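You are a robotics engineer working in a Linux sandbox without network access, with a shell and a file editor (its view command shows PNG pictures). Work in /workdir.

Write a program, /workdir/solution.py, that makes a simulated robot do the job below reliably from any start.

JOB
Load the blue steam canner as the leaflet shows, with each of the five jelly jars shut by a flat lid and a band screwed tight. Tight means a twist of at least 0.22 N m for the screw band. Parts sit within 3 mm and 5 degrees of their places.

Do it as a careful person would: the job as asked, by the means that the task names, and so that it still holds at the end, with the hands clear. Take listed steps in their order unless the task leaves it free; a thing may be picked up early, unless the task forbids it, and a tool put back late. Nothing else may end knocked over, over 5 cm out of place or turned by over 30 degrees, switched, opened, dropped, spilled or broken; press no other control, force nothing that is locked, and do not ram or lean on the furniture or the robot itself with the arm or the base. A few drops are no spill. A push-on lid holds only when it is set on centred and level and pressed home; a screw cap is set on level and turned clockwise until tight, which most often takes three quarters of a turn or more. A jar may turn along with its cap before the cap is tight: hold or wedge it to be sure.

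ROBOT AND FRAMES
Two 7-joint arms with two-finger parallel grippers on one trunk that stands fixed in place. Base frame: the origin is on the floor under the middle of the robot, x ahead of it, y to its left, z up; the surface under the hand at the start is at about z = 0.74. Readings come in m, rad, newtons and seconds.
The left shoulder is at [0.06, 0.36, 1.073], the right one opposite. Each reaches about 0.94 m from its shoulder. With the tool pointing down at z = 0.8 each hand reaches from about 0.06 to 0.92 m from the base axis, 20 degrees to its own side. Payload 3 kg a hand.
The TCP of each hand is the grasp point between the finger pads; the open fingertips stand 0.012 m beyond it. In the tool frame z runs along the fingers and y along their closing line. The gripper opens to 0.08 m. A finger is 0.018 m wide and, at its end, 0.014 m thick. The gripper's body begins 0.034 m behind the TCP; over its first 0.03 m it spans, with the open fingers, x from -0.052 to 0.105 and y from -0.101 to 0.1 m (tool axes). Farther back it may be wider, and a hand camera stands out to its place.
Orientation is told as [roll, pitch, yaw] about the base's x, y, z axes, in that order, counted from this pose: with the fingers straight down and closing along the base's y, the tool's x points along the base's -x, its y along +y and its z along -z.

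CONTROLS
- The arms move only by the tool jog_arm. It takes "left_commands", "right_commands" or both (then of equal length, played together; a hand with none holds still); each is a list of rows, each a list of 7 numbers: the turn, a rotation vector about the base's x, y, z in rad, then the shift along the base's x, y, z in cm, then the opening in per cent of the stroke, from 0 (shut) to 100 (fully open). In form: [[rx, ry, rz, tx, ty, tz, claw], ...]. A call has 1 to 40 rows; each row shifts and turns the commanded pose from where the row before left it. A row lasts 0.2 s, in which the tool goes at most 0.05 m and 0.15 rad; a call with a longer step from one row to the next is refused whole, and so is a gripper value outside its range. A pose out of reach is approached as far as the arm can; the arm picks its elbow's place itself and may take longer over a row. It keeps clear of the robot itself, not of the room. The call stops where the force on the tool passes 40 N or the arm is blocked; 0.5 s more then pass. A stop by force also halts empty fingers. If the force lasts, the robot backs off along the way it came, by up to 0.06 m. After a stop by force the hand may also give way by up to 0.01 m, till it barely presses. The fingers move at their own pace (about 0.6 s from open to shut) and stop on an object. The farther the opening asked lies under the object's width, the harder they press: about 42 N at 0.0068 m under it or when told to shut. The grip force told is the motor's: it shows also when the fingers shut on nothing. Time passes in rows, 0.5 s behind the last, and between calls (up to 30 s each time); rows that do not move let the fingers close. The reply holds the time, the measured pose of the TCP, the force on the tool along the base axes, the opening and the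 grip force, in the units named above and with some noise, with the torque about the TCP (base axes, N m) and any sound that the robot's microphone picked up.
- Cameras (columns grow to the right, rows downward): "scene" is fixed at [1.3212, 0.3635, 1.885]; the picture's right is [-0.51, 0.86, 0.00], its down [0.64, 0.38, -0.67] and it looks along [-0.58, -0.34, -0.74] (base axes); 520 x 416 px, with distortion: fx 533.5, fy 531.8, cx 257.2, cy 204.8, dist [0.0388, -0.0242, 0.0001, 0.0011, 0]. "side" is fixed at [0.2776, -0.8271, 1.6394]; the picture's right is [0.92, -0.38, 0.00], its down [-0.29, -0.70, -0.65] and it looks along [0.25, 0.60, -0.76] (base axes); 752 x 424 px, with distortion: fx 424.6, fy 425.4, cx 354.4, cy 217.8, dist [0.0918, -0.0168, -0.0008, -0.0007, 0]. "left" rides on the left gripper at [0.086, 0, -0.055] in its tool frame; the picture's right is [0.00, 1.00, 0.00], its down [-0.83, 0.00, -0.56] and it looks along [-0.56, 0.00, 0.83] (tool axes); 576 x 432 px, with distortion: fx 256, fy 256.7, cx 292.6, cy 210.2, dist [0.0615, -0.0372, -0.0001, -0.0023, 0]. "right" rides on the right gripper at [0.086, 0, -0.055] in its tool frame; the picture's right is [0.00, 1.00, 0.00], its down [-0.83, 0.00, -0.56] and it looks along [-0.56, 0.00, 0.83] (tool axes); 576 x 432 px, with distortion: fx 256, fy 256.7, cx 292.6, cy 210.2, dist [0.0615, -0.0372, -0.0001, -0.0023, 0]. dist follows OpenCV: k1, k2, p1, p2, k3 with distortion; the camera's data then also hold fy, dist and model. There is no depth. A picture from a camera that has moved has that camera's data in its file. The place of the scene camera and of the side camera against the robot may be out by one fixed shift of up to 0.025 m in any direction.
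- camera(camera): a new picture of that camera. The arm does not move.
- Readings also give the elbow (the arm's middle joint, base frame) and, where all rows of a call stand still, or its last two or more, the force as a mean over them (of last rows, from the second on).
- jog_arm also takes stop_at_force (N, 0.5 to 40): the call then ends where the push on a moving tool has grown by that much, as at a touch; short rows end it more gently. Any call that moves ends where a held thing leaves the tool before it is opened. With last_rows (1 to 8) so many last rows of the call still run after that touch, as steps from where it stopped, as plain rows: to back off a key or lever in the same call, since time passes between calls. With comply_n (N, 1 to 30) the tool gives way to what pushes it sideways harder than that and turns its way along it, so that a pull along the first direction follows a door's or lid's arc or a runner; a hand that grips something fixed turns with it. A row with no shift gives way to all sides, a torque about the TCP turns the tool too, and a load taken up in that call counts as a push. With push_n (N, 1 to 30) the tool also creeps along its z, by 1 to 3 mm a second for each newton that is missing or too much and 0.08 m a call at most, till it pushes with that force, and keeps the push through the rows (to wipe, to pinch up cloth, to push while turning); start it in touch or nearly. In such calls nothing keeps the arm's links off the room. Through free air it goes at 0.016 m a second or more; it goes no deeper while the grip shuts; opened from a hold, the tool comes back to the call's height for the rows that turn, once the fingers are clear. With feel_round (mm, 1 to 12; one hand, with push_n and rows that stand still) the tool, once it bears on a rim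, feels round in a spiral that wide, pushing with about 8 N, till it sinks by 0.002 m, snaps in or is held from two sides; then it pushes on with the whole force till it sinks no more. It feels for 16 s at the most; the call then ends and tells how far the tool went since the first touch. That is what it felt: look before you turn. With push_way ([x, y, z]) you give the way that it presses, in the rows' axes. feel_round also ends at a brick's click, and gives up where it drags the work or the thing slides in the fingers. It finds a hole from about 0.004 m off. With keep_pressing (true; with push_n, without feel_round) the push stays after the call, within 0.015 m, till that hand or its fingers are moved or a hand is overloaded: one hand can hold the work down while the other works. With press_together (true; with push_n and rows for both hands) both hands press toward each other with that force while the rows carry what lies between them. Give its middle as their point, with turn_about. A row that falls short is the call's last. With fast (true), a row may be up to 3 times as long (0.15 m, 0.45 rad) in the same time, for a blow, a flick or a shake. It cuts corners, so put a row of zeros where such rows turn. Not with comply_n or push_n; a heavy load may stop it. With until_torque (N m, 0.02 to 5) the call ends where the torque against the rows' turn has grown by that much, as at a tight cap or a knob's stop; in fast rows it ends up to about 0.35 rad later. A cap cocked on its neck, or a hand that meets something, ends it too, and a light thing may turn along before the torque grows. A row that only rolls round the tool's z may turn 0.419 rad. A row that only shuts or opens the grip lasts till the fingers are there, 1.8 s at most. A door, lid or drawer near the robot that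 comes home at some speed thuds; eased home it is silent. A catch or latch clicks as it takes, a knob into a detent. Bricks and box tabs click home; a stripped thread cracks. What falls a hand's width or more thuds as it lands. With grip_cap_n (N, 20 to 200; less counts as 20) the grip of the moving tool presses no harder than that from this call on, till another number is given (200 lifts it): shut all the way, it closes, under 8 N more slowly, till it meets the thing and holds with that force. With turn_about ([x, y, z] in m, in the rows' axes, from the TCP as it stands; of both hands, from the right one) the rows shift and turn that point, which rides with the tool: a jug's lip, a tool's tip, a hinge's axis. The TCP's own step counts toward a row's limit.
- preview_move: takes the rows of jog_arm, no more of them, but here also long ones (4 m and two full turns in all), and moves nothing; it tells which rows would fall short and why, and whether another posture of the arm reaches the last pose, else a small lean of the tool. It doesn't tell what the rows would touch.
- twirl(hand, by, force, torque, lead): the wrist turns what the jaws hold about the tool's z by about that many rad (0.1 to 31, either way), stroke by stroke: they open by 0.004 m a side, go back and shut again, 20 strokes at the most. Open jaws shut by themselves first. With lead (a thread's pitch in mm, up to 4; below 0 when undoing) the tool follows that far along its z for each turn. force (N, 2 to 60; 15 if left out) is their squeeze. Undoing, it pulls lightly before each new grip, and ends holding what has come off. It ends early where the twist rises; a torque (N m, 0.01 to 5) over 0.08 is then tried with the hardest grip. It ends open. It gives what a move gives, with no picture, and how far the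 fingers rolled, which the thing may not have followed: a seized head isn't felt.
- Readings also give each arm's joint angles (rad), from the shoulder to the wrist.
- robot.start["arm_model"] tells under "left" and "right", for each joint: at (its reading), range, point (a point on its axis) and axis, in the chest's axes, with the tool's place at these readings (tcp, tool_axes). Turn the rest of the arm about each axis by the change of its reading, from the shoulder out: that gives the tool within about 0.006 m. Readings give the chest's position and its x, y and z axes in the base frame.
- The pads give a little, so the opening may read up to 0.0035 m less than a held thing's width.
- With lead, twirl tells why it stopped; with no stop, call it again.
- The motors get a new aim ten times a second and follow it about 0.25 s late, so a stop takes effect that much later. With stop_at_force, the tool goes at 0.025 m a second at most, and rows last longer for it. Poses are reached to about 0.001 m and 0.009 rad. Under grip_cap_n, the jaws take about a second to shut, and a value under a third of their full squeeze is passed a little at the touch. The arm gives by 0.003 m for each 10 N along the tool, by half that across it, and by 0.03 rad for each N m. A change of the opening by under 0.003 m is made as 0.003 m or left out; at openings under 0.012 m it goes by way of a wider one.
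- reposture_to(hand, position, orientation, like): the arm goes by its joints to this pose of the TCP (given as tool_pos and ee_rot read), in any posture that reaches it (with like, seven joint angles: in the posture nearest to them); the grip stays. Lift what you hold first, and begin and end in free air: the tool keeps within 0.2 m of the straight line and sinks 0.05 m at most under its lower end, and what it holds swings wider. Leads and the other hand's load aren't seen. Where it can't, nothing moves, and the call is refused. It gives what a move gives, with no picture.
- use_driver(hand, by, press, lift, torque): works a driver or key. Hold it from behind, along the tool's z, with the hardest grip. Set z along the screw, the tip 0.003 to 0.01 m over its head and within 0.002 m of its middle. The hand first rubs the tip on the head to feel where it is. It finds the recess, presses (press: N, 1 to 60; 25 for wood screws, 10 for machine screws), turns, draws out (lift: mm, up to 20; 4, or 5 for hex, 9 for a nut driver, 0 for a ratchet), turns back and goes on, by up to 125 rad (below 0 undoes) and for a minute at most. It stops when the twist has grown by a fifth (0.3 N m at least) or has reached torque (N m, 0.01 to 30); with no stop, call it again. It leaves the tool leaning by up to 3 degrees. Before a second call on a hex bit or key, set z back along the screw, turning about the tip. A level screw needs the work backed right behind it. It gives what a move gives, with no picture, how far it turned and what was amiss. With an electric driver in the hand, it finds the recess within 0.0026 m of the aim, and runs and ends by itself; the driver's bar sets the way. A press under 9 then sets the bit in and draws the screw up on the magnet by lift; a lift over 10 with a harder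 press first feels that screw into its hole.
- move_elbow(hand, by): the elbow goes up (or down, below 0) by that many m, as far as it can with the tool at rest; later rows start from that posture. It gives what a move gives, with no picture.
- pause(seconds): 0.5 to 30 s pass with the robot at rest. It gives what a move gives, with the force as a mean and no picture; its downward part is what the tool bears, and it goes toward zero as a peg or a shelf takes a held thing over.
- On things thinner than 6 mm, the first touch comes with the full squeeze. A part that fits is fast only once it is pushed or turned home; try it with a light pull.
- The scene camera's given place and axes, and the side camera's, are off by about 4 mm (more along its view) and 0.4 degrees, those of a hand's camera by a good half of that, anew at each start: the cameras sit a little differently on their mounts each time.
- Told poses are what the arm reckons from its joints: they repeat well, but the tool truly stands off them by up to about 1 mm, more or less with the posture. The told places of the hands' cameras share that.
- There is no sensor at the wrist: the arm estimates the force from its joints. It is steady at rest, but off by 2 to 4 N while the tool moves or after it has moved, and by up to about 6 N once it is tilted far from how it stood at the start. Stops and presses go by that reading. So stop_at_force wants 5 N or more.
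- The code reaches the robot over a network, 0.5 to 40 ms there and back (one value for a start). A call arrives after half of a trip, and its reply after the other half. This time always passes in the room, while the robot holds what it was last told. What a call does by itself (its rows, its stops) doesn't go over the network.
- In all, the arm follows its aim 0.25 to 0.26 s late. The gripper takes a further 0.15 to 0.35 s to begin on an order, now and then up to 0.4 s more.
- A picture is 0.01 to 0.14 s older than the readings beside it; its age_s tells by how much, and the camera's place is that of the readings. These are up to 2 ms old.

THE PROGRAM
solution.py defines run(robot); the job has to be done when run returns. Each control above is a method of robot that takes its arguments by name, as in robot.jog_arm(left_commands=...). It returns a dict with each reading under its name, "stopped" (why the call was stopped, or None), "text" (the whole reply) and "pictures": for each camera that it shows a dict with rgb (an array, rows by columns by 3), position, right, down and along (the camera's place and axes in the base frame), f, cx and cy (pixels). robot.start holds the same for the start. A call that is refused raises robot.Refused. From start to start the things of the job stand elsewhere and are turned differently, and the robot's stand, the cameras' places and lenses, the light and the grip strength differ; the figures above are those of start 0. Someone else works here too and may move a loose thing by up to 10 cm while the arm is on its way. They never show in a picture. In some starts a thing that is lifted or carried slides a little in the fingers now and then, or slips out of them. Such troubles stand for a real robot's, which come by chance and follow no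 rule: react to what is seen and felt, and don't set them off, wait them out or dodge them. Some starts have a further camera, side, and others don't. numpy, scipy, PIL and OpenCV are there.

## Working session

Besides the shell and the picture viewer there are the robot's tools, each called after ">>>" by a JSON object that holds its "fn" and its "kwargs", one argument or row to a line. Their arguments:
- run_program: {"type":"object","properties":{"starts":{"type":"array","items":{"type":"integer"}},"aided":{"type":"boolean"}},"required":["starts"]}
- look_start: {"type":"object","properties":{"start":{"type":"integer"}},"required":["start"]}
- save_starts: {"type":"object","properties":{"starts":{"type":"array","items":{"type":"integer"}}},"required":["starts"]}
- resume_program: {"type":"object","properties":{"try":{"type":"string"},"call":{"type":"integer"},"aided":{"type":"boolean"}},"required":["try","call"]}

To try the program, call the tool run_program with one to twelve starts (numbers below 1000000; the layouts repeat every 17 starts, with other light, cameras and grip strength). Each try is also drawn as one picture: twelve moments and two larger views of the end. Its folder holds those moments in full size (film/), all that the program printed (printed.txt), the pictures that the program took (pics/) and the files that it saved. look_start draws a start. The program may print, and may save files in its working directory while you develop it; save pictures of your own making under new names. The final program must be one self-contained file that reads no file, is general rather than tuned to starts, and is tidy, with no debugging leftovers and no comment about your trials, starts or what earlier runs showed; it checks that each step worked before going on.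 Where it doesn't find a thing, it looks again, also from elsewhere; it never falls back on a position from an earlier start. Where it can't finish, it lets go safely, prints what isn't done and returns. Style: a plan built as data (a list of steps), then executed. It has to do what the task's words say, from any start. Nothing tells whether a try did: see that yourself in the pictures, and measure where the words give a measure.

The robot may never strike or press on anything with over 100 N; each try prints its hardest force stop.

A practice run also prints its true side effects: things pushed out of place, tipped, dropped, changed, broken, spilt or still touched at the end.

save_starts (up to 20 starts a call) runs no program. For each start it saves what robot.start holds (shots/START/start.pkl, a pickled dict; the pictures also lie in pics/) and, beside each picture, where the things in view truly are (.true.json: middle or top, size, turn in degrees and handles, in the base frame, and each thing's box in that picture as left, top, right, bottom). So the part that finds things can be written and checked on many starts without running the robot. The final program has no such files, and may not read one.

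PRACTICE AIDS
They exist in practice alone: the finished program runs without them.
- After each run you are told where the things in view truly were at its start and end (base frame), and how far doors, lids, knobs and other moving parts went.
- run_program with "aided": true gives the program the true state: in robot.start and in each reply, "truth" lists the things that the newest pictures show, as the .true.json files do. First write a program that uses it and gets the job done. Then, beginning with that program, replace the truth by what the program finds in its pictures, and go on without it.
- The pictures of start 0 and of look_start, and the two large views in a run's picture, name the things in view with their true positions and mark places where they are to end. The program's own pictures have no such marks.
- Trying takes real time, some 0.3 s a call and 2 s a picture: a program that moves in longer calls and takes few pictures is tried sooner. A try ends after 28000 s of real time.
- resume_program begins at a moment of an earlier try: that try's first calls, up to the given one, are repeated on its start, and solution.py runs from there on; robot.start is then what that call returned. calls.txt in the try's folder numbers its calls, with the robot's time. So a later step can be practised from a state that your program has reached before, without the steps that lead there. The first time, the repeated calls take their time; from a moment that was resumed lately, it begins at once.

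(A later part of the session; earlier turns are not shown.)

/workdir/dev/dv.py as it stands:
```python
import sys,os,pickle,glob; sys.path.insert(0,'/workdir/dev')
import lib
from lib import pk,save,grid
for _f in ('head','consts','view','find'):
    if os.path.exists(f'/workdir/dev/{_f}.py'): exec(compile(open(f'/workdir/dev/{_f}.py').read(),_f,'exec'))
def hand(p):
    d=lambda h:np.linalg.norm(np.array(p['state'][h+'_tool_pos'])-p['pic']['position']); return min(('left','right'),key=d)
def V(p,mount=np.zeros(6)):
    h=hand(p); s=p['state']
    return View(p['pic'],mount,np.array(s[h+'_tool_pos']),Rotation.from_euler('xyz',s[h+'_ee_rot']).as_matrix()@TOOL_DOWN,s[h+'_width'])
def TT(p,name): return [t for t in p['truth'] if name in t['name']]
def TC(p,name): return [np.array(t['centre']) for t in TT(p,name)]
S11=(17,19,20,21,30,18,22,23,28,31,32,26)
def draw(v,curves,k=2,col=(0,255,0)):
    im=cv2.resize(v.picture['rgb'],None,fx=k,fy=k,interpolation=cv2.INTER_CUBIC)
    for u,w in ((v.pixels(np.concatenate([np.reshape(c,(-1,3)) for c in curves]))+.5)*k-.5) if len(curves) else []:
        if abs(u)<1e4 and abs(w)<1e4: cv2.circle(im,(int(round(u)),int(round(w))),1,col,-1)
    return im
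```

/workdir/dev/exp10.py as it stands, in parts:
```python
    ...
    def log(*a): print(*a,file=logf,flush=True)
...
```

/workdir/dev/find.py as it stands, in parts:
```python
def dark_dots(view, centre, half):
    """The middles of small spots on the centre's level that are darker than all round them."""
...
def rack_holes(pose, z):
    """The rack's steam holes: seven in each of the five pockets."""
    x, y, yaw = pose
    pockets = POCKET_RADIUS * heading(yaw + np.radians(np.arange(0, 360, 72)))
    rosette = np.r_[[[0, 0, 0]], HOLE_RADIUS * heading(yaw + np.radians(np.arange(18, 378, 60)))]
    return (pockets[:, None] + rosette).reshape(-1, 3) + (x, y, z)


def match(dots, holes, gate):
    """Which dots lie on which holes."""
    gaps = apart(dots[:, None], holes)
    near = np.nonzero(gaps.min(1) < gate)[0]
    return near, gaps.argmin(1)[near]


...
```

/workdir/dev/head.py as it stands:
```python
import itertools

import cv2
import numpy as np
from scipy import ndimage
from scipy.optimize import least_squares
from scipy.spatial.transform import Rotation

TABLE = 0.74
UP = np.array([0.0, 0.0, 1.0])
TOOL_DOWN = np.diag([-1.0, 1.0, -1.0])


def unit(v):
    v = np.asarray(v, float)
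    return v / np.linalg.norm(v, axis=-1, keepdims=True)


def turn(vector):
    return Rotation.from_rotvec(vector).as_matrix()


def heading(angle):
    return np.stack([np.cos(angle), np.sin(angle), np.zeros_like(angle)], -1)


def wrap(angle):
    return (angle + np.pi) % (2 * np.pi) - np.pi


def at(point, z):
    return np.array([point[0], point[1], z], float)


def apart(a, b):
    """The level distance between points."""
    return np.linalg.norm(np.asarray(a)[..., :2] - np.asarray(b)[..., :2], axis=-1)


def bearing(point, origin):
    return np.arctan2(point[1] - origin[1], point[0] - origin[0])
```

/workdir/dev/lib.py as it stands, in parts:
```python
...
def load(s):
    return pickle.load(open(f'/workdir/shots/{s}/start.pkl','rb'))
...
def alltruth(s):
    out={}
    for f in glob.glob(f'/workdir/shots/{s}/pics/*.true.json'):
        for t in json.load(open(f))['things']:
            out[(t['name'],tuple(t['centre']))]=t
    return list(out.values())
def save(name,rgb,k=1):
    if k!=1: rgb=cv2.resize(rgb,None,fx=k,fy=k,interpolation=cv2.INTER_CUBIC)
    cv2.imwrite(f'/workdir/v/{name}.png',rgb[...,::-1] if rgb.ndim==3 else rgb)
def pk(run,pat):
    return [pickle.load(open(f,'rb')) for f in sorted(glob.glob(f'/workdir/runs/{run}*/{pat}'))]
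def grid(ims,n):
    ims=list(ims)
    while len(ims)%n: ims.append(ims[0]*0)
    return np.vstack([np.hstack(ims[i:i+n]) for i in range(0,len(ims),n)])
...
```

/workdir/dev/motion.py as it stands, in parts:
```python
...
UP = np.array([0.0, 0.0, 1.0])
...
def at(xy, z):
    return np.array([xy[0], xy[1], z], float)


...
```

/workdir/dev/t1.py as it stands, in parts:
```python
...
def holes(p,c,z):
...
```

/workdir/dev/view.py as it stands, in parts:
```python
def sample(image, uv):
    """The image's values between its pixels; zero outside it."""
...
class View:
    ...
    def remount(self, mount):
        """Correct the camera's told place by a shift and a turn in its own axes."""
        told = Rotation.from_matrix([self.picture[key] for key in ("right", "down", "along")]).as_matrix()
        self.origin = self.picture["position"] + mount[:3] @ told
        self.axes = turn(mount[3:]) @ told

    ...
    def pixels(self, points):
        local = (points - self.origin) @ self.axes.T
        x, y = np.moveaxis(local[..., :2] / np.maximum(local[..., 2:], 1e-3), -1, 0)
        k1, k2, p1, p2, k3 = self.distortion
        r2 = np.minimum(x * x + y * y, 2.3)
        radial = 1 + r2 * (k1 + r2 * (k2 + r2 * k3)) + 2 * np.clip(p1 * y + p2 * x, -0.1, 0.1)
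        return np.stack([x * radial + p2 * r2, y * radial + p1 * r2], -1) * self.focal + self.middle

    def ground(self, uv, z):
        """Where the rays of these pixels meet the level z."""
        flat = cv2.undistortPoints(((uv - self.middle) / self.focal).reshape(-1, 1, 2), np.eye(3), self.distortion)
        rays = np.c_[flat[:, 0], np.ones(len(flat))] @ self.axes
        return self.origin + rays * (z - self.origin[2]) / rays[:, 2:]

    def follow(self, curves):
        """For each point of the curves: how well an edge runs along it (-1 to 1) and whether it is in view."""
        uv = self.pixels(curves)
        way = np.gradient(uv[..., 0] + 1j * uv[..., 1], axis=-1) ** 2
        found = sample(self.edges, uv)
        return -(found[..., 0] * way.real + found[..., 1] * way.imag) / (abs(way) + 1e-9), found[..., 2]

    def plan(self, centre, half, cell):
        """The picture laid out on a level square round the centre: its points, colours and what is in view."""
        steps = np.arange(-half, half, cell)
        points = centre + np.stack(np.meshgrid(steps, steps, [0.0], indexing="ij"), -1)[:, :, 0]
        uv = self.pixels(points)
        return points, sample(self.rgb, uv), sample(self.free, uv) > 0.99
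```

```bash
cd /workdir/dev && cat > t3.py <<'E'
from dv import *
for s,h in ((18,'right'),(20,'right'),(31,'right'),(20,'left'),(28,'right')):
    P=pk(f'011_start{s}',f'p*{h}_cal.pkl'); t=TT(P[0],'rack')[0]; c=np.array(t['centre']); z=0.751 if h=='right' else .755
    for p in P:
        v=V(p); uv=v.pixels(dark_dots(v,at(c,z),.1)); H=rack_holes([*c[:2],np.radians(t['yaw']-18)],z); x=np.zeros(6)
        for g in (.007,.002):
            v.remount(x); d,i=match(v.ground(uv,z),H,g)
            def f(x): v.remount(x); return (v.pixels(H[i])-uv[d]).ravel()
            r=least_squares(f,x,x_scale=.001); x=r.x
        print(s,h,len(i),r.fun.std().round(2),(x[:3]*1e3).round(1),np.degrees(x[3:]).round(2),p['pic']['age_s'],p['state'][h+'_joint angles'],p['state'][h+'_ee_rot'])
E
python3 t3.py
```

```text
18 right 35 0.09 [ 0.6 -1.5  6.8] [0.04 0.37 0.13] 0.126 [-0.072, 0.997, -0.143, 1.021, 0.133, 1.133, 1.162] [0.0, 0.002, -1.368]
18 right 34 0.08 [0.8 0.  3.4] [0.15 0.01 0.28] 0.133 [-0.244, 1.0, 0.162, 1.018, -0.154, 1.138, -0.728] [0.0, 0.003, 0.637]
18 right 35 0.07 [ 0.7 -0.9  4.1] [0.04 0.08 0.1 ] 0.113 [-0.4, 1.045, 0.449, 1.002, -0.421, 1.176, -2.627] [0.003, -0.002, 2.635]
20 right 35 0.07 [-0.4 -0.9  6.1] [0.18 0.31 0.02] 0.109 [0.0, 0.66, -0.066, 1.614, 0.049, 0.874, 1.183] [-0.005, 0.0, -1.267]
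20 right 34 0.07 [-0.1 -0.2  4. ] [0.38 0.01 0.04] 0.123 [-0.29, 0.675, 0.278, 1.618, -0.23, 0.88, -0.654] [-0.004, 0.003, 0.733]
20 right 34 0.07 [-0.4 -0.   4.6] [0.32 0.01 0.11] 0.132 [-0.559, 0.766, 0.614, 1.595, -0.513, 0.949, -2.505] [0.0, -0.004, 2.735]
31 right 35 0.1 [-2.1 -3.3  4.6] [ 0.27 -0.04  0.73] 0.12 [-0.082, 0.745, -0.119, 1.47, 0.099, 0.937, 1.162] [-0.004, 0.002, -1.389]
31 right 34 0.07 [-0.7 -1.7  3.3] [ 0.07 -0.5   0.5 ] 0.119 [-0.353, 0.752, 0.227, 1.475, -0.19, 0.934, -0.682] [-0.002, -0.003, 0.609]
31 right 35 0.07 [-2.3 -0.4  3. ] [ 0.14 -0.56  0.59] 0.118 [-0.599, 0.827, 0.557, 1.457, -0.483, 0.993, -2.538] [0.0, 0.002, 2.616]
20 left 35 0.08 [-0.  -1.3 -3.3] [-0.32 -0.48  0.21] 0.132 [0.454, 0.918, 0.155, 1.164, -0.14, 1.073, 1.274] [0.004, 0.002, 0.656]
20 left 34 0.09 [-0.8 -1.9 -2.8] [-0.23 -0.3   0.21] 0.121 [0.269, 0.96, 0.452, 1.168, -0.421, 1.101, -0.606] [0.005, 0.003, -1.344]
20 left 35 0.07 [-0.2 -1.2 -2.6] [-0.27 -0.37  0.19] 0.119 [0.105, 1.059, 0.749, 1.148, -0.696, 1.176, -2.512] [0.004, 0.002, 2.93]
28 right 35 0.08 [ 1.3 -1.5  0.6] [ 0.2  -0.29  0.25] 0.037 [0.119, 0.567, -0.002, 1.777, -0.005, 0.801, 1.218] [-0.005, -0.004, -1.098]
28 right 34 0.07 [ 1.6 -0.5  1.6] [ 0.21 -0.36  0.24] 0.032 [-0.194, 0.595, 0.344, 1.772, -0.258, 0.819, -0.634] [0.0, -0.002, 0.906]
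28 right 34 0.06 [ 0.2 -0.4  1.6] [ 0.22 -0.36  0.23] 0.027 [-0.473, 0.696, 0.677, 1.749, -0.548, 0.892, -2.466] [0.004, 0.0, 2.909]
```

```bash
cd /workdir/dev && cat >> dv.py <<'E'
def truecal(run,h):
    f=f'/workdir/dev/cache_{run}_{h}.pkl'
    if os.path.exists(f): return pickle.load(open(f,'rb'))
    D=[]
    for p in pk(run,f'p*_{h}_*.pkl'):
        t=TT(p,'rack')[0]; c=np.array(t['centre']); z=.751 if c[2]<.773 else .755
        if c[2]>.777 or np.linalg.norm(c-p['pic']['position'])>.27: continue
        v=V(p); d=dark_dots(v,at(c,z),.1); H=rack_holes([*c[:2],np.radians(t['yaw']-18)],z)
        if len(d) and len(match(d,H,.006)[0])>=13: D.append((v,v.pixels(d),H,z))
    x=np.zeros(6+3*len(D))
    if not D: return x
    def HH(x,k,H): c=H.mean(0); q=x[6+3*k:9+3*k]; return (H-c)@turn([0,0,q[2]]).T+c+[q[0],q[1],0]
    for g in (.007,.003):
        M=[]
        for k,(v,uv,H,z) in enumerate(D): v.remount(x[:6]); M.append(match(v.ground(uv,z),HH(x,k,H),g))
        def fn(x):
            for v,*_ in D: v.remount(x[:6])
            return np.concatenate([(v.pixels(HH(x,k,H)[i])-uv[d]).ravel()*.3 for k,((v,uv,H,z),(d,i)) in enumerate(zip(D,M))]+[x[:3]/.006,x[3:6]/.008,x[6:]/np.tile([.0005,.0005,.005],len(D))])
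        x=least_squares(fn,x,loss='soft_l1',x_scale=.001).x
    pickle.dump(x[:6],open(f,'wb')); return x[:6]
R9=[f'009_start{s}' for s in (1,2,3,4,6,9)]; R11=[f'011_start{s}' for s in S11]
def views(runs,pat):
    for r in runs:
        for f in sorted(glob.glob(f'/workdir/runs/{r}/{pat}')):
            p=pickle.load(open(f,'rb')); p['name']=r[:3]+'_'+r.split('start')[1]+'/'+os.path.basename(f)[:-4]; yield p,V(p,truecal(r,hand(p)))
def nearest(p,v,name): return min(TC(p,name),key=lambda c:apart(c,v.tcp))
E
cat > t4.py <<'E'
from dv import *
def rz(items,rs,zs):
    out=np.zeros((3,len(zs),len(rs))); n=0
    for v,c in items:
        a=bearing(c,v.origin)+np.linspace(-np.pi,np.pi,73)
        C=at(c,0)+rs[None,:,None,None]*heading(a)+zs[:,None,None,None]*UP
        e,w=v.follow(C); e=np.maximum(e,-.2); rel=abs(np.linspace(-180,180,73))
        for k,m in enumerate((rel<=55,(rel>55)&(rel<125),rel>=125)): out[k]+=e[...,m].mean(-1)
        n+=1
    return out/n
def show(tag,items,r0,r1,z0,z1):
    rs=np.linspace(r0,r1,70); zs=np.linspace(z1,z0,90); m=rz(items,rs,zs); M=np.concatenate([m,m.mean(0)[None]])
    for k,nm in enumerate(('far','side','near','all')):
        a=M[k]; P=np.argwhere((a==ndimage.maximum_filter(a,7))&(a>.2)); P=sorted(P,key=lambda q:-a[tuple(q)])[:5]
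        if k in (1,3): print(tag,nm,[(round(float(rs[j]),4),round(float(zs[i]),4),round(float(a[i,j]),2)) for i,j in P])
    im=cv2.applyColorMap((np.clip(np.hstack(list(M))/.8,0,1)*255).astype(np.uint8),cv2.COLORMAP_INFERNO)[...,::-1]; im=cv2.resize(im,None,fx=3,fy=3,interpolation=0)
    cv2.putText(im,f'{tag} r{r0}-{r1} z{z0}-{z1}',(5,18),0,.55,(255,255,255),1); return im
G=lambda runs,pat,name:[(v,nearest(p,v,name)) for p,v in views(runs,pat)]
ims=[show('jar',G(R9,'p*jar_look*','jelly')+G(R11,'p*left_jar*','jelly'),.012,.030,.775,.803),
show('jar in rack',G(R9,'p*lid_held*','jelly'),.012,.030,.79,.818),
show('lid',G(R9,'p*lid_look*','sealing')+G(R11,'p*right_lid*','sealing'),.012,.030,.745,.773),
show('lid on',G(R9,'p*lid_done*','sealing'),.012,.030,.80,.828),
show('band',G(R11,'p*right_band*','band'),.012,.030,.735,.763),
show('pan',G(R11,'p*right_pan*','pan'),.085,.115,.738,.785),
show('dome',G(R11,'p*left_dome.*','dome')+G(R9,'p*dome_look*','dome'),.001,.022,.81,.84),
show('dome',G(R11,'p*left_dome.*','dome')+G(R9,'p*dome_look*','dome'),.08,.11,.735,.80),
show('rack',G(R11,'p*right_cal*','rack'),.001,.02,.78,.81),
show('rack',G(R11,'p*right_cal*','rack'),.08,.10,.735,.765),
]
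save('a',grid(ims,2))
E
time python3 t4.py
```

```text
jar side [(0.0193, 0.7983, 0.39), (0.0193, 0.791, 0.39), (0.0261, 0.7797, 0.39), (0.0224, 0.797, 0.33)]
jar all [(0.0193, 0.798, 0.43), (0.0193, 0.791, 0.39), (0.0222, 0.798, 0.35), (0.0211, 0.7954, 0.32), (0.0263, 0.7791, 0.28)]
jar in rack side [(0.0193, 0.813, 0.43), (0.0222, 0.8133, 0.36), (0.0258, 0.7966, 0.29), (0.0196, 0.818, 0.28), (0.0185, 0.8082, 0.28)]
jar in rack all [(0.0193, 0.813, 0.41), (0.0222, 0.8133, 0.39), (0.0209, 0.8104, 0.33), (0.019, 0.8064, 0.33), (0.0206, 0.8155, 0.32)]
lid side [(0.0227, 0.7614, 0.45), (0.0175, 0.7617, 0.28), (0.0274, 0.7692, 0.21), (0.0284, 0.7661, 0.21)]
lid all [(0.023, 0.7598, 0.4), (0.0172, 0.762, 0.25), (0.0177, 0.7642, 0.25), (0.0201, 0.767, 0.21)]
lid on side [(0.023, 0.8145, 0.54), (0.0185, 0.8142, 0.37), (0.0167, 0.8129, 0.31), (0.018, 0.8098, 0.3), (0.019, 0.822, 0.26)]
lid on all [(0.023, 0.8145, 0.59), (0.0198, 0.8186, 0.35), (0.0167, 0.8129, 0.35), (0.0188, 0.8142, 0.34), (0.0217, 0.8107, 0.32)]
band side [(0.018, 0.7532, 0.47), (0.0256, 0.7529, 0.37), (0.0258, 0.7514, 0.37), (0.0141, 0.7454, 0.28), (0.03, 0.7514, 0.27)]
band all [(0.0183, 0.752, 0.47), (0.0258, 0.7526, 0.36), (0.0295, 0.7429, 0.31), (0.03, 0.7529, 0.29), (0.0162, 0.74, 0.28)]
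pan side [(0.1102, 0.7771, 0.47), (0.0963, 0.7665, 0.45), (0.1076, 0.7744, 0.44), (0.115, 0.7633, 0.36), (0.1037, 0.785, 0.35)]
pan all [(0.1102, 0.7766, 0.43), (0.0963, 0.766, 0.4), (0.1054, 0.7808, 0.36), (0.1041, 0.7665, 0.28), (0.0946, 0.7781, 0.25)]
dome side [(0.018, 0.8339, 0.4), (0.0053, 0.8346, 0.33), (0.018, 0.8218, 0.25)]
dome all [(0.018, 0.8339, 0.37), (0.0053, 0.8343, 0.33), (0.0177, 0.8194, 0.21)]
dome side [(0.0987, 0.7452, 0.43), (0.0943, 0.7985, 0.35), (0.1, 0.7869, 0.34), (0.1026, 0.746, 0.34), (0.1013, 0.7905, 0.32)]
dome all [(0.0983, 0.746, 0.3), (0.0935, 0.8, 0.26), (0.1026, 0.746, 0.23), (0.1017, 0.789, 0.23), (0.1052, 0.7365, 0.2)]
rack side [(0.0109, 0.7996, 0.37), (0.0106, 0.7864, 0.28), (0.0109, 0.7894, 0.28)]
rack all [(0.0109, 0.7999, 0.32), (0.0106, 0.7878, 0.27), (0.0093, 0.8026, 0.26), (0.0137, 0.7948, 0.24)]
rack side [(0.0936, 0.7508, 0.44), (0.0893, 0.765, 0.25), (0.0954, 0.7559, 0.22)]
rack all [(0.0936, 0.7508, 0.41), (0.093, 0.7586, 0.24), (0.0959, 0.7552, 0.22)]
real	1m16.251s
user	0m58.395s
sys	0m3.451s
```

View /workdir/v/a.png

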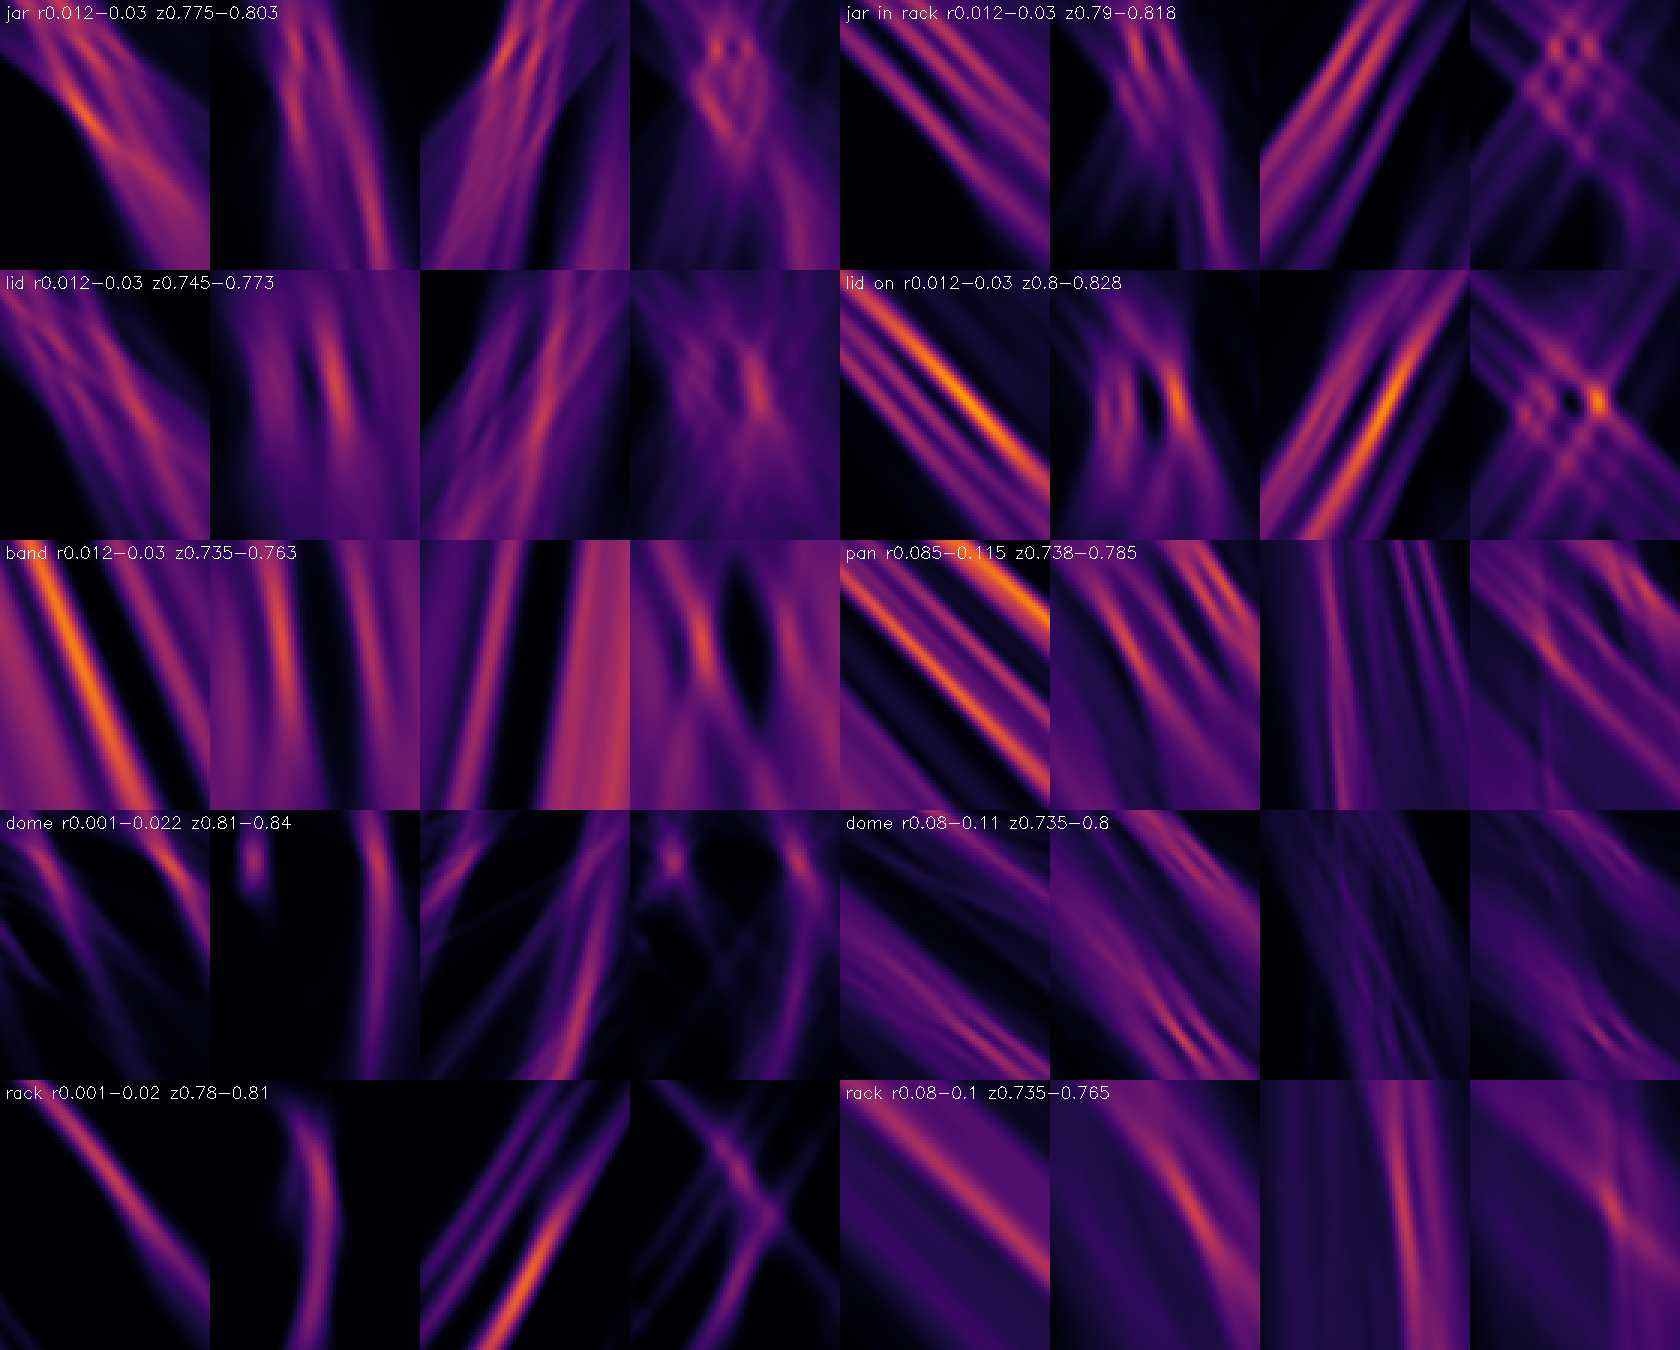

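```bash
cd /workdir/dev && cat >> dv.py <<'E'
def shots(ss):
    for s in ss:
        st=lib.load(s); T=lib.alltruth(s)
        for h in ('left','right'):
            p={'pic':st['pictures'][h],'state':st,'truth':T,'name':f'shot{s}/{h}'}; yield p,V(p)
E
cat > t5.py <<'E'
from dv import *
import itertools as it
K={'jelly':(.008,.791),'sealing':(.010,.761),'band':(.022,.753),'pan':(.04,.745),'rack':(.06,.751),'dome':(.012,.834),'therm':(.012,.751)}
D={k:[] for k in [*K,'table']}
for p,v in it.chain(views(R9+R11,'p*survey*'),shots(list(range(17))+[36,47,1000])):
    pan=TC(p,'pan')[0]; pts,rgb,free=v.plan(at(pan+[-.05,0,0],.74),.25,.005)
    tb=np.median(rgb[free],0); D['table'].append(np.r_[tb,tb])
    for k,(r,z) in K.items():
        for t in TT(p,k):
            if k=='therm' and t['tilt']<170: continue
            uv=v.pixels(at(t['centre'],z)+r*heading(np.arange(12)*np.pi/6))
            if sample(v.free,uv).min()>.99: D[k].append(np.r_[np.median(sample(v.rgb,uv),0),tb])
pickle.dump(D,open('col.pkl','wb'))
E
python3 t5.py; cat > t6.py <<'E'
from dv import *
D=pickle.load(open('col.pkl','rb')); ims=[]
cols=dict(zip(D,[(255,0,255),(255,255,255),(255,200,0),(60,60,255),(0,255,255),(120,120,120),(0,255,0),(255,80,0)]))
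for mode in range(4):
    im=np.zeros((600,600,3),np.uint8); im[300]=60; im[:,300]=60
    for k,a in D.items():
        a=np.array(a)+8; L=np.log(a[:,:3])-(np.log(a[:,3:]) if mode%2 else 0)
        x=L[:,0]-L[:,2]; y=(L[:,0]+L[:,2])/2-L[:,1] if mode<2 else (L.mean(1)-(0 if mode%2 else 4.8))/3
        for u,w in zip(x,y): cv2.circle(im,(int(300+u*200),int(300-w*500)),2,cols[k],-1)
        if mode<2: print(mode,k,len(a),'warm',np.percentile(x,[0,2,50,98,100]).round(2),'pink',np.percentile(y,[0,2,50,98,100]).round(2),'light',np.percentile(L.mean(1),[0,2,50,98,100]).round(2))
    ims.append(im)
save('a',grid(ims,2))
E
python3 t6.py
```

```text
0 jelly 362 warm [-0.24 -0.07  0.36  0.57  0.65] pink [0.09 0.12 0.7  0.9  0.96] light [3.35 3.59 3.96 4.85 5.28]
0 sealing 280 warm [-0.16 -0.13  0.02  0.16  0.23] pink [-0.03 -0.02 -0.    0.02  0.03] light [4.75 4.92 5.14 5.41 5.48]
0 band 168 warm [0.24 0.44 0.66 0.87 1.07] pink [-0.22 -0.21 -0.17 -0.12 -0.09] light [4.32 4.39 4.7  5.21 5.31]
0 pan 97 warm [-0.75 -0.73 -0.43 -0.17 -0.11] pink [0.04 0.05 0.08 0.11 0.12] light [4.   4.16 4.57 5.05 5.24]
0 rack 42 warm [-0.17 -0.13 -0.02  0.1   0.11] pink [-0.03 -0.02  0.    0.03  0.03] light [4.73 4.74 4.98 5.26 5.28]
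0 dome 57 warm [-0.29 -0.23 -0.06  0.14  0.39] pink [-0.05 -0.05  0.01  0.07  0.07] light [3.6  3.65 4.17 4.77 4.9 ]
0 therm 46 warm [-0.73 -0.69 -0.02  0.13  0.16] pink [-0.02 -0.02  0.01  0.08  0.09] light [3.85 4.   4.97 5.57 5.57]
0 table 136 warm [0.12 0.2  0.37 0.53 0.54] pink [-0.06 -0.05 -0.01  0.03  0.04] light [4.49 4.61 4.85 5.19 5.34]
1 jelly 362 warm [-0.61 -0.4   0.02  0.18  0.22] pink [0.09 0.11 0.7  0.91 0.94] light [-1.25 -1.17 -0.87 -0.04  0.18]
1 sealing 280 warm [-0.49 -0.48 -0.37 -0.28 -0.25] pink [-0.02 -0.01  0.01  0.04  0.05] light [0.05 0.09 0.25 0.55 0.63]
1 band 168 warm [0.02 0.07 0.28 0.44 0.72] pink [-0.21 -0.21 -0.15 -0.1  -0.05] light [-0.41 -0.4  -0.19  0.37  0.49]
1 pan 97 warm [-1.11 -1.04 -0.78 -0.55 -0.52] pink [0.03 0.04 0.08 0.12 0.13] light [-0.61 -0.57 -0.26 -0.01  0.  ]
1 rack 42 warm [-0.49 -0.48 -0.41 -0.34 -0.34] pink [-0.02 -0.01  0.01  0.05  0.06] light [-0.05 -0.05  0.09  0.3   0.3 ]
1 dome 57 warm [-0.61 -0.53 -0.4  -0.19 -0.05] pink [-0.09 -0.05  0.02  0.06  0.07] light [-1.   -1.   -0.64 -0.39 -0.18]
1 therm 46 warm [-1.12 -1.02 -0.39 -0.27 -0.24] pink [-0.02 -0.01  0.03  0.1   0.13] light [-1.07 -0.81  0.04  0.48  0.57]
1 table 136 warm [0. 0. 0. 0. 0.] pink [0. 0. 0. 0. 0.] light [0. 0. 0. 0. 0.]
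```

View /workdir/v/a.png

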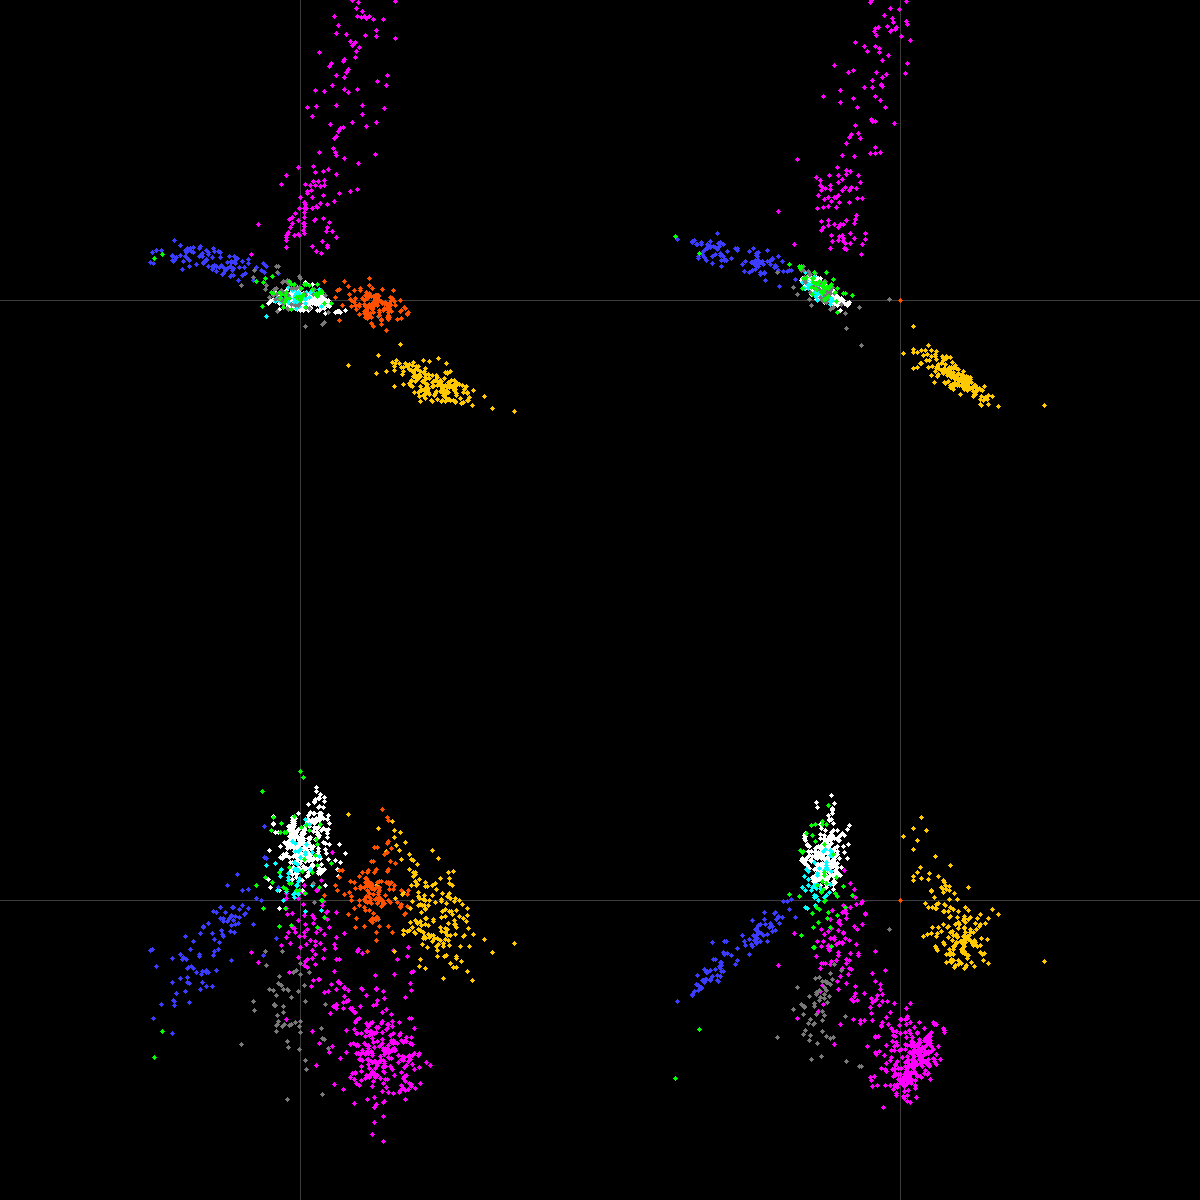

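```bash
cd /workdir/dev && cat > view.py <<'E'

def sample(image, uv):
    """The image's values between its pixels; zero outside it."""
    flat = uv.reshape(-1, 2)
    padded = np.zeros((len(flat) // 1024 * 1024 + 1024, 2), np.float32)
    padded[:len(flat)] = flat
    values = cv2.remap(image, padded.reshape(-1, 1024, 2), None, cv2.INTER_LINEAR)
    return values.reshape(-1, *image.shape[2:])[:len(flat)].reshape(uv.shape[:-1] + image.shape[2:])


class Camera:
    """What is learnt of a hand's camera: its true place on the mount and how it shows the table's wood."""

    def __init__(self):
        self.mount = np.zeros(6)
        self.wood = None


class View:
    """A picture of a hand's camera, with its colours and edges and without the hand itself."""

    def __init__(self, picture, camera, tcp, tool, opening):
        self.picture, self.tcp, self.tool = picture, tcp, tool
        self.focal = np.array([picture["f"], picture.get("fy", picture["f"])])
        self.middle = np.array([picture["cx"], picture["cy"]])
        self.distortion = np.array(picture.get("dist", np.zeros(5)), float)
        self.remount(camera.mount)
        self.free = self.mask_hand(opening)
        rgb = cv2.GaussianBlur(picture["rgb"].astype(np.float32), (0, 0), 0.7)

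        slope = cv2.Scharr(rgb, -1, 1, 0) + 1j * cv2.Scharr(rgb, -1, 0, 1)
        twice, power = (slope ** 2).sum(2), (abs(slope) ** 2).sum(2)
        twice *= self.free / (cv2.dilate(power, np.ones((5, 5))) + 12 * np.percentile(power, 40) + 2e4)
        self.edges = np.dstack([twice.real, twice.imag, self.free]).astype(np.float32)

        tones = np.log(rgb + 8) @ np.float32([[1, 0, -1], [0.5, -1, 0.5], [1 / 3] * 3]).T
        if camera.wood is None:
            woody = (tones[..., 0] > 0.2) & (abs(tones[..., 1]) < 0.08) & (rgb.max(2) < 250) & (self.free > 0)
            camera.wood = np.median(tones[woody], 0)
        warm, pink, self.light = np.moveaxis(tones - camera.wood, -1, 0)
        jelly, glare = pink + 0.1 * warm > 0.05, rgb.min(2) > 225
        colours = {"jelly": jelly, "blue": warm < -0.55, "gold": (pink < -0.045) & (warm > -0.1) | glare,
                   "metal": (warm > -0.65) & (warm < -0.2) & ~jelly, "black": (self.light < -0.15) & (warm < -0.05)}
        self.colours = {name: mask * self.free for name, mask in colours.items()}

    def remount(self, mount):
        """Correct the camera's told place by a shift and a turn in its own axes."""
        told = Rotation.from_matrix([self.picture[key] for key in ("right", "down", "along")]).as_matrix()
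        self.origin = self.picture["position"] + mount[:3] @ told
        self.axes = turn(mount[3:]) @ told

    def mask_hand(self, opening):
        mask = np.ones(self.picture["rgb"].shape[:2], np.uint8)
        for side, ends in itertools.product((-1, 1), zip(FINGER, FINGER[1:])):
            corners = [(x, side * (opening / 2 + y), z) for z, *ys in ends for y in ys for x in (-0.011, 0.011)]
            outline = self.pixels(self.tcp + corners @ self.tool.T).astype(np.int32)
            cv2.fillConvexPoly(mask, cv2.convexHull(outline), 0)
        mask[-25:] = 0
        return cv2.erode(mask, np.ones((5, 5)), borderValue=0).astype(np.float32)

    def pixels(self, points):
        x, y, z = np.tensordot(self.axes, points - self.origin, (1, -1))
        x, y = x / np.maximum(z, 1e-3), y / np.maximum(z, 1e-3)
        k1, k2, p1, p2, k3 = self.distortion
        r2 = np.minimum(x * x + y * y, 2.3)
        radial = 1 + r2 * (k1 + r2 * (k2 + r2 * k3)) + 2 * np.clip(p1 * y + p2 * x, -0.1, 0.1)
        return np.stack([x * radial + p2 * r2, y * radial + p1 * r2], -1) * self.focal + self.middle

    def ground(self, uv, z):
        """Where the rays of these pixels meet the level z."""
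        flat = cv2.undistortPoints(((uv - self.middle) / self.focal).reshape(-1, 1, 2), np.eye(3), self.distortion)
        rays = np.c_[flat[:, 0], np.ones(len(flat))] @ self.axes
        return self.origin + rays * (z - self.origin[2]) / rays[:, 2:]

    def read(self, image, points):
        return sample(image, self.pixels(points))

    def follow(self, curves):
        """For each point of the curves: how well an edge runs along it (-1 to 1) and whether it is in view."""
        uv = self.pixels(curves)
        way = np.gradient(uv[..., 0] + 1j * uv[..., 1], axis=-1) ** 2
        found = sample(self.edges, uv)
        return -(found[..., 0] * way.real + found[..., 1] * way.imag) / (abs(way) + 1e-9), found[..., 2]
E
cat > consts.py <<'E'

# A finger from its tip to its root: z in the tool's axes, then its inner and outer face from the jaw's opening.
FINGER = [(0.012, -0.001, 0.015), (-0.010, 0.0, 0.018), (-0.030, 0.006, 0.030), (-0.045, 0.0, 0.036)]
POCKET_RADIUS, HOLE_RADIUS = 0.060, 0.016

# How a round thing looks: its edges as circles (radius, height over its foot), a circle on which its
# colour is checked, and how well the edges must fit.
Look = namedtuple("Look", "circles probe colour fit")
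LOOKS = {
    "pan": Look([(0.110, 0.0375), (0.1045, 0.0375), (0.0963, 0.026)], (0.106, 0.035), "blue", 0.15),
    "rack": Look([(0.0936, 0.011), (0.011, 0.060)], (0.080, 0.011), "metal", 0.15),
    "jar": Look([(0.0193, 0.058), (0.0222, 0.058), (0.0193, 0.051)], (0.009, 0.055), "jelly", 0.15),
    "lid": Look([(0.023, 0.003)], (0.017, 0.003), "metal", 0.15),
    "band": Look([(0.018, 0.013), (0.0257, 0.013)], (0.022, 0.013), "gold", 0.15),
    "dome": Look([(0.018, 0.094), (0.0053, 0.094), (0.018, 0.080)], (0.012, 0.094), "black", 0.1),
}
E
sed -i 's/^import itertools/import itertools\nfrom collections import namedtuple/' head.py
cat > find.py <<'E'

def level_grid(centre, half, cell):
    steps = np.arange(-half, half + cell / 2, cell)
    return centre + np.stack(np.meshgrid(steps, steps, [0.0], indexing="ij"), -1)[:, :, 0]


def ring(radius, height, count=48):
    return radius * heading(np.arange(count) * 2 * np.pi / count) + height * UP


def climb(score, start, steps, halvings=4):
    """The best place near the start, by a pattern search; score rates many places at once."""
    moves = np.array(list(itertools.product(*[(0, -step, step) if step else (0,) for step in steps])))
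    for _ in range(12 * halvings):
        scores = score(start + moves)
        best = np.argmax(scores)
        start = start + moves[best]
        if best == 0:
            moves, halvings = moves / 2, halvings - 1
            if not halvings:
                break
    return scores[best], start


def edge_fit(view, curves):
    """How well the picture's edges follow each set of curves, as far as they are in view."""
    along, seen = view.follow(curves)
    return along.sum((-2, -1)) / np.maximum(seen.sum((-2, -1)), 0.75 * np.prod(seen.shape[-2:]))


def find(view, kind, near, reach):
    """The things of a kind that stand on the level of near and within reach of it, as (fit, foot), best first."""
    look = LOOKS[kind]
    circles = np.array([ring(*circle) for circle in look.circles])
    cell = max(0.0007, (view.origin[2] - near[2]) / view.focal[0])
    radius, height = look.probe
    margin = int(radius / cell) + 1
    feet = level_grid(near, reach + margin * cell, cell)
    probe = cv2.circle(np.zeros((2 * margin + 1,) * 2, np.float32), (margin, margin), margin - 1, 1)
    coloured, seen = (cv2.filter2D(view.read(image, feet + height * UP), -1, probe / probe.sum())
                      for image in (view.colours[look.colour], view.free))
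    likely = (coloured > 0.6 * np.maximum(seen, 0.6)) & (apart(feet, near) < reach)

    def score(places):
        return edge_fit(view, places[:, None, None] + circles)

    fits = np.zeros(likely.shape)
    fits[likely] = np.concatenate([score(part) for part in np.array_split(feet[likely], 1 + likely.sum() // 2000)])
    peaks = (fits == ndimage.maximum_filter(fits, int(0.04 / cell))) & (fits > 0.7 * look.fit)
    found = [climb(score, foot, (cell / 2, cell / 2, 0), 3) for foot in feet[peaks]]
    return sorted((one for one in found if one[0] > look.fit), key=lambda one: -one[0])


def dark_dots(view, centre, half):
    """The middles of the small spots on the centre's level that are darker than all round them."""
    cell = 0.0006
    points = level_grid(centre, half, cell)
    light = cv2.GaussianBlur(view.read(view.light, points), (0, 0), 1.5)
    around = np.rint(ring(8, 0, 12)[:, :2]).astype(int)
    contrast = np.min([np.roll(light, step, (0, 1)) for step in around], 0) - light
    depth = cv2.GaussianBlur(light, (0, 0), 5) - cv2.GaussianBlur(light, (0, 0), 1.5)
    peaks = (depth == ndimage.maximum_filter(depth, 9)) & (contrast > 0.15)
    i, j = np.nonzero(peaks & ndimage.binary_erosion(view.read(view.free, points) > 0.99, iterations=8))
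    dots = points[i, j]
    for axis, (a, b) in enumerate([(depth[i - 1, j], depth[i + 1, j]), (depth[i, j - 1], depth[i, j + 1])]):
        dots[:, axis] += cell * (b - a) / (4 * depth[i, j] - 2 * a - 2 * b + 1e-9)
    return dots


def rack_holes(pose, z):
    """The rack's steam holes: seven in each of the five pockets."""
    x, y, yaw = pose
    pockets = POCKET_RADIUS * heading(yaw + np.radians(np.arange(0, 360, 72)))
    rosette = np.r_[[[0, 0, 0]], HOLE_RADIUS * heading(yaw + np.radians(np.arange(18, 378, 60)))]
    return (pockets[:, None] + rosette).reshape(-1, 3) + (x, y, z)


def match(dots, holes, gate):
    """Which dots lie on which holes."""
    gaps = apart(dots[:, None], holes)
    near = np.nonzero(gaps.min(1) < gate)[0]
    return near, gaps.argmin(1)[near]
E
python3 - <<'E'
s=open('dv.py').read()
s=s.replace("""def V(p,mount=np.zeros(6)):
    h=hand(p); s=p['state']
    return View(p['pic'],mount,""","""WOOD={}
def V(p,mount=np.zeros(6),run=None):
    h=hand(p); s=p['state']; cam=Camera(); cam.mount=mount
    if run:
        if (run,h) not in WOOD:
            q=sorted(glob.glob(f'/workdir/runs/{run}/p*_{h}_*.pkl'))[0]; q=pickle.load(open(q,'rb')); c=Camera(); View(q['pic'],c,np.array(q['state'][h+'_tool_pos']),Rotation.from_euler('xyz',q['state'][h+'_ee_rot']).as_matrix()@TOOL_DOWN,.08); WOOD[run,h]=c.wood
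        cam.wood=WOOD[run,h]
    return View(p['pic'],cam,""").replace("V(p,truecal(r,hand(p)))","V(p,truecal(r,hand(p)),r)")
s+='''
NAME={'pan':'pan','rack':'rack','jar':'jelly','lid':'sealing','band':'band','dome':'dome'}
FOOT={'pan':.74,'rack':.74,'jar':.74,'lid':.758,'band':.74,'dome':.74}
np.set_printoptions(linewidth=200,suppress=True)
'''
open('dv.py','w').write(s)
E
cat > t7.py <<'E'
from dv import *
import time
D={k:{'tp':[],'fp':[],'miss':[]} for k in LOOKS}; tm={k:0 for k in LOOKS}; n=0
for p,v in views(R11+R9,'p*survey*'):
    v.remount(np.zeros(6)); pan=TC(p,'pan')[0]; n+=1
    for k in LOOKS:
        t=time.time(); F=find(v,k,at(v.tcp+[.05,0,0],FOOT[k]),.36); tm[k]+=time.time()-t; T=TC(p,NAME[k])
        for f,c in F:
            d=min(apart(c,t) for t in T)
            if d<.012: D[k]['tp'].append((f,d))
            else: D[k]['fp'].append((round(f,2),p['name'],(c-pan)[:2].round(2).tolist()))
        for t in T:
            if apart(t,v.tcp+[.05,0,0])<.33 and v.read(v.free,at(t,FOOT[k])+ring(*LOOKS[k].circles[0])).mean()>.8 and not any(apart(c,t)<.012 for f,c in F): D[k]['miss'].append(p['name'])
for k,d in D.items():
    a=np.array(d['tp']); print(k,f'{tm[k]/n:.2f}s','tp',len(a),np.percentile(a[:,0],[0,5,25,50]).round(2),'err',(np.percentile(a[:,1],[50,95,100])*1e3).round(1),'miss',len(d['miss']),d['miss'][:5],'fp',len(d['fp']),np.percentile([f[0] for f in d['fp']] or [0],[50,90,100]),sorted(d['fp'])[::-1][:4])
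E
time python3 t7.py
```

```text
pan 0.21s tp 87 [0.25 0.32 0.34 0.36] err [3.2 7.4 9.9] miss 0 [] fp 5 [0.19 0.37 0.39] [(np.float64(0.39), '011_22/p002_right_survey', [-0.0, -0.01]), (np.float64(0.34), '011_22/p000_right_survey', [-0.01, -0.01]), (np.float64(0.19), '011_18/p003_left_survey', [-0.01, 0.03]), (np.float64(0.17), '011_31/p003_left_survey', [-0.01, 0.02])]
rack 0.45s tp 45 [0.18 0.25 0.37 0.45] err [2.7 5.4 6.1] miss 0 [] fp 85 [0.18 0.25 0.33] [(np.float64(0.33), '011_18/p005_left_survey', [0.04, 0.4]), (np.float64(0.31), '011_30/p003_left_survey', [0.04, 0.4]), (np.float64(0.31), '009_6/p003_left_survey', [0.07, 0.39]), (np.float64(0.3), '009_3/p001_right_survey', [0.3, -0.21])]
jar 0.19s tp 247 [0.15 0.27 0.34 0.39] err [ 3.   6.2 10.3] miss 0 [] fp 136 [0.21 0.26 0.32] [(np.float64(0.32), '011_23/p004_left_survey', [-0.01, 0.18]), (np.float64(0.32), '009_9/p000_right_survey', [-0.23, 0.07]), (np.float64(0.31), '011_26/p003_left_survey', [-0.13, 0.39]), (np.float64(0.31), '011_23/p003_left_survey', [-0.22, 0.1])]
lid 0.35s tp 218 [0.17 0.42 0.51 0.56] err [2.4 5.7 9.2] miss 0 [] fp 1183 [0.2  0.33 0.55] [(np.float64(0.55), '011_18/p005_left_survey', [0.08, 0.42]), (np.float64(0.55), '011_17/p005_left_survey', [0.08, 0.31]), (np.float64(0.54), '011_18/p003_left_survey', [0.12, 0.41]), (np.float64(0.53), '011_20/p005_left_survey', [0.09, 0.4])]
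band 0.16s tp 124 [0.18 0.35 0.42 0.49] err [ 2.6  5.7 10.7] miss 0 [] fp 164 [0.495 0.73  0.78 ] [(np.float64(0.78), '009_6/p000_right_survey', [-0.02, -0.17]), (np.float64(0.78), '009_1/p000_right_survey', [-0.03, -0.2]), (np.float64(0.77), '011_30/p001_right_survey', [-0.03, -0.16]), (np.float64(0.77), '011_28/p001_right_survey', [-0.03, -0.18])]
dome 0.81s tp 36 [0.28 0.32 0.46 0.51] err [3.4 5.9 8.3] miss 0 [] fp 1293 [0.13 0.21 0.41] [(np.float64(0.41), '011_28/p004_left_survey', [-0.19, 0.09]), (np.float64(0.4), '011_31/p005_left_survey', [-0.11, 0.29]), (np.float64(0.38), '011_31/p004_left_survey', [-0.22, 0.06]), (np.float64(0.33), '009_2/p002_left_survey', [-0.19, 0.18])]
real	3m39.128s
user	5m50.639s
sys	0m10.182s
```

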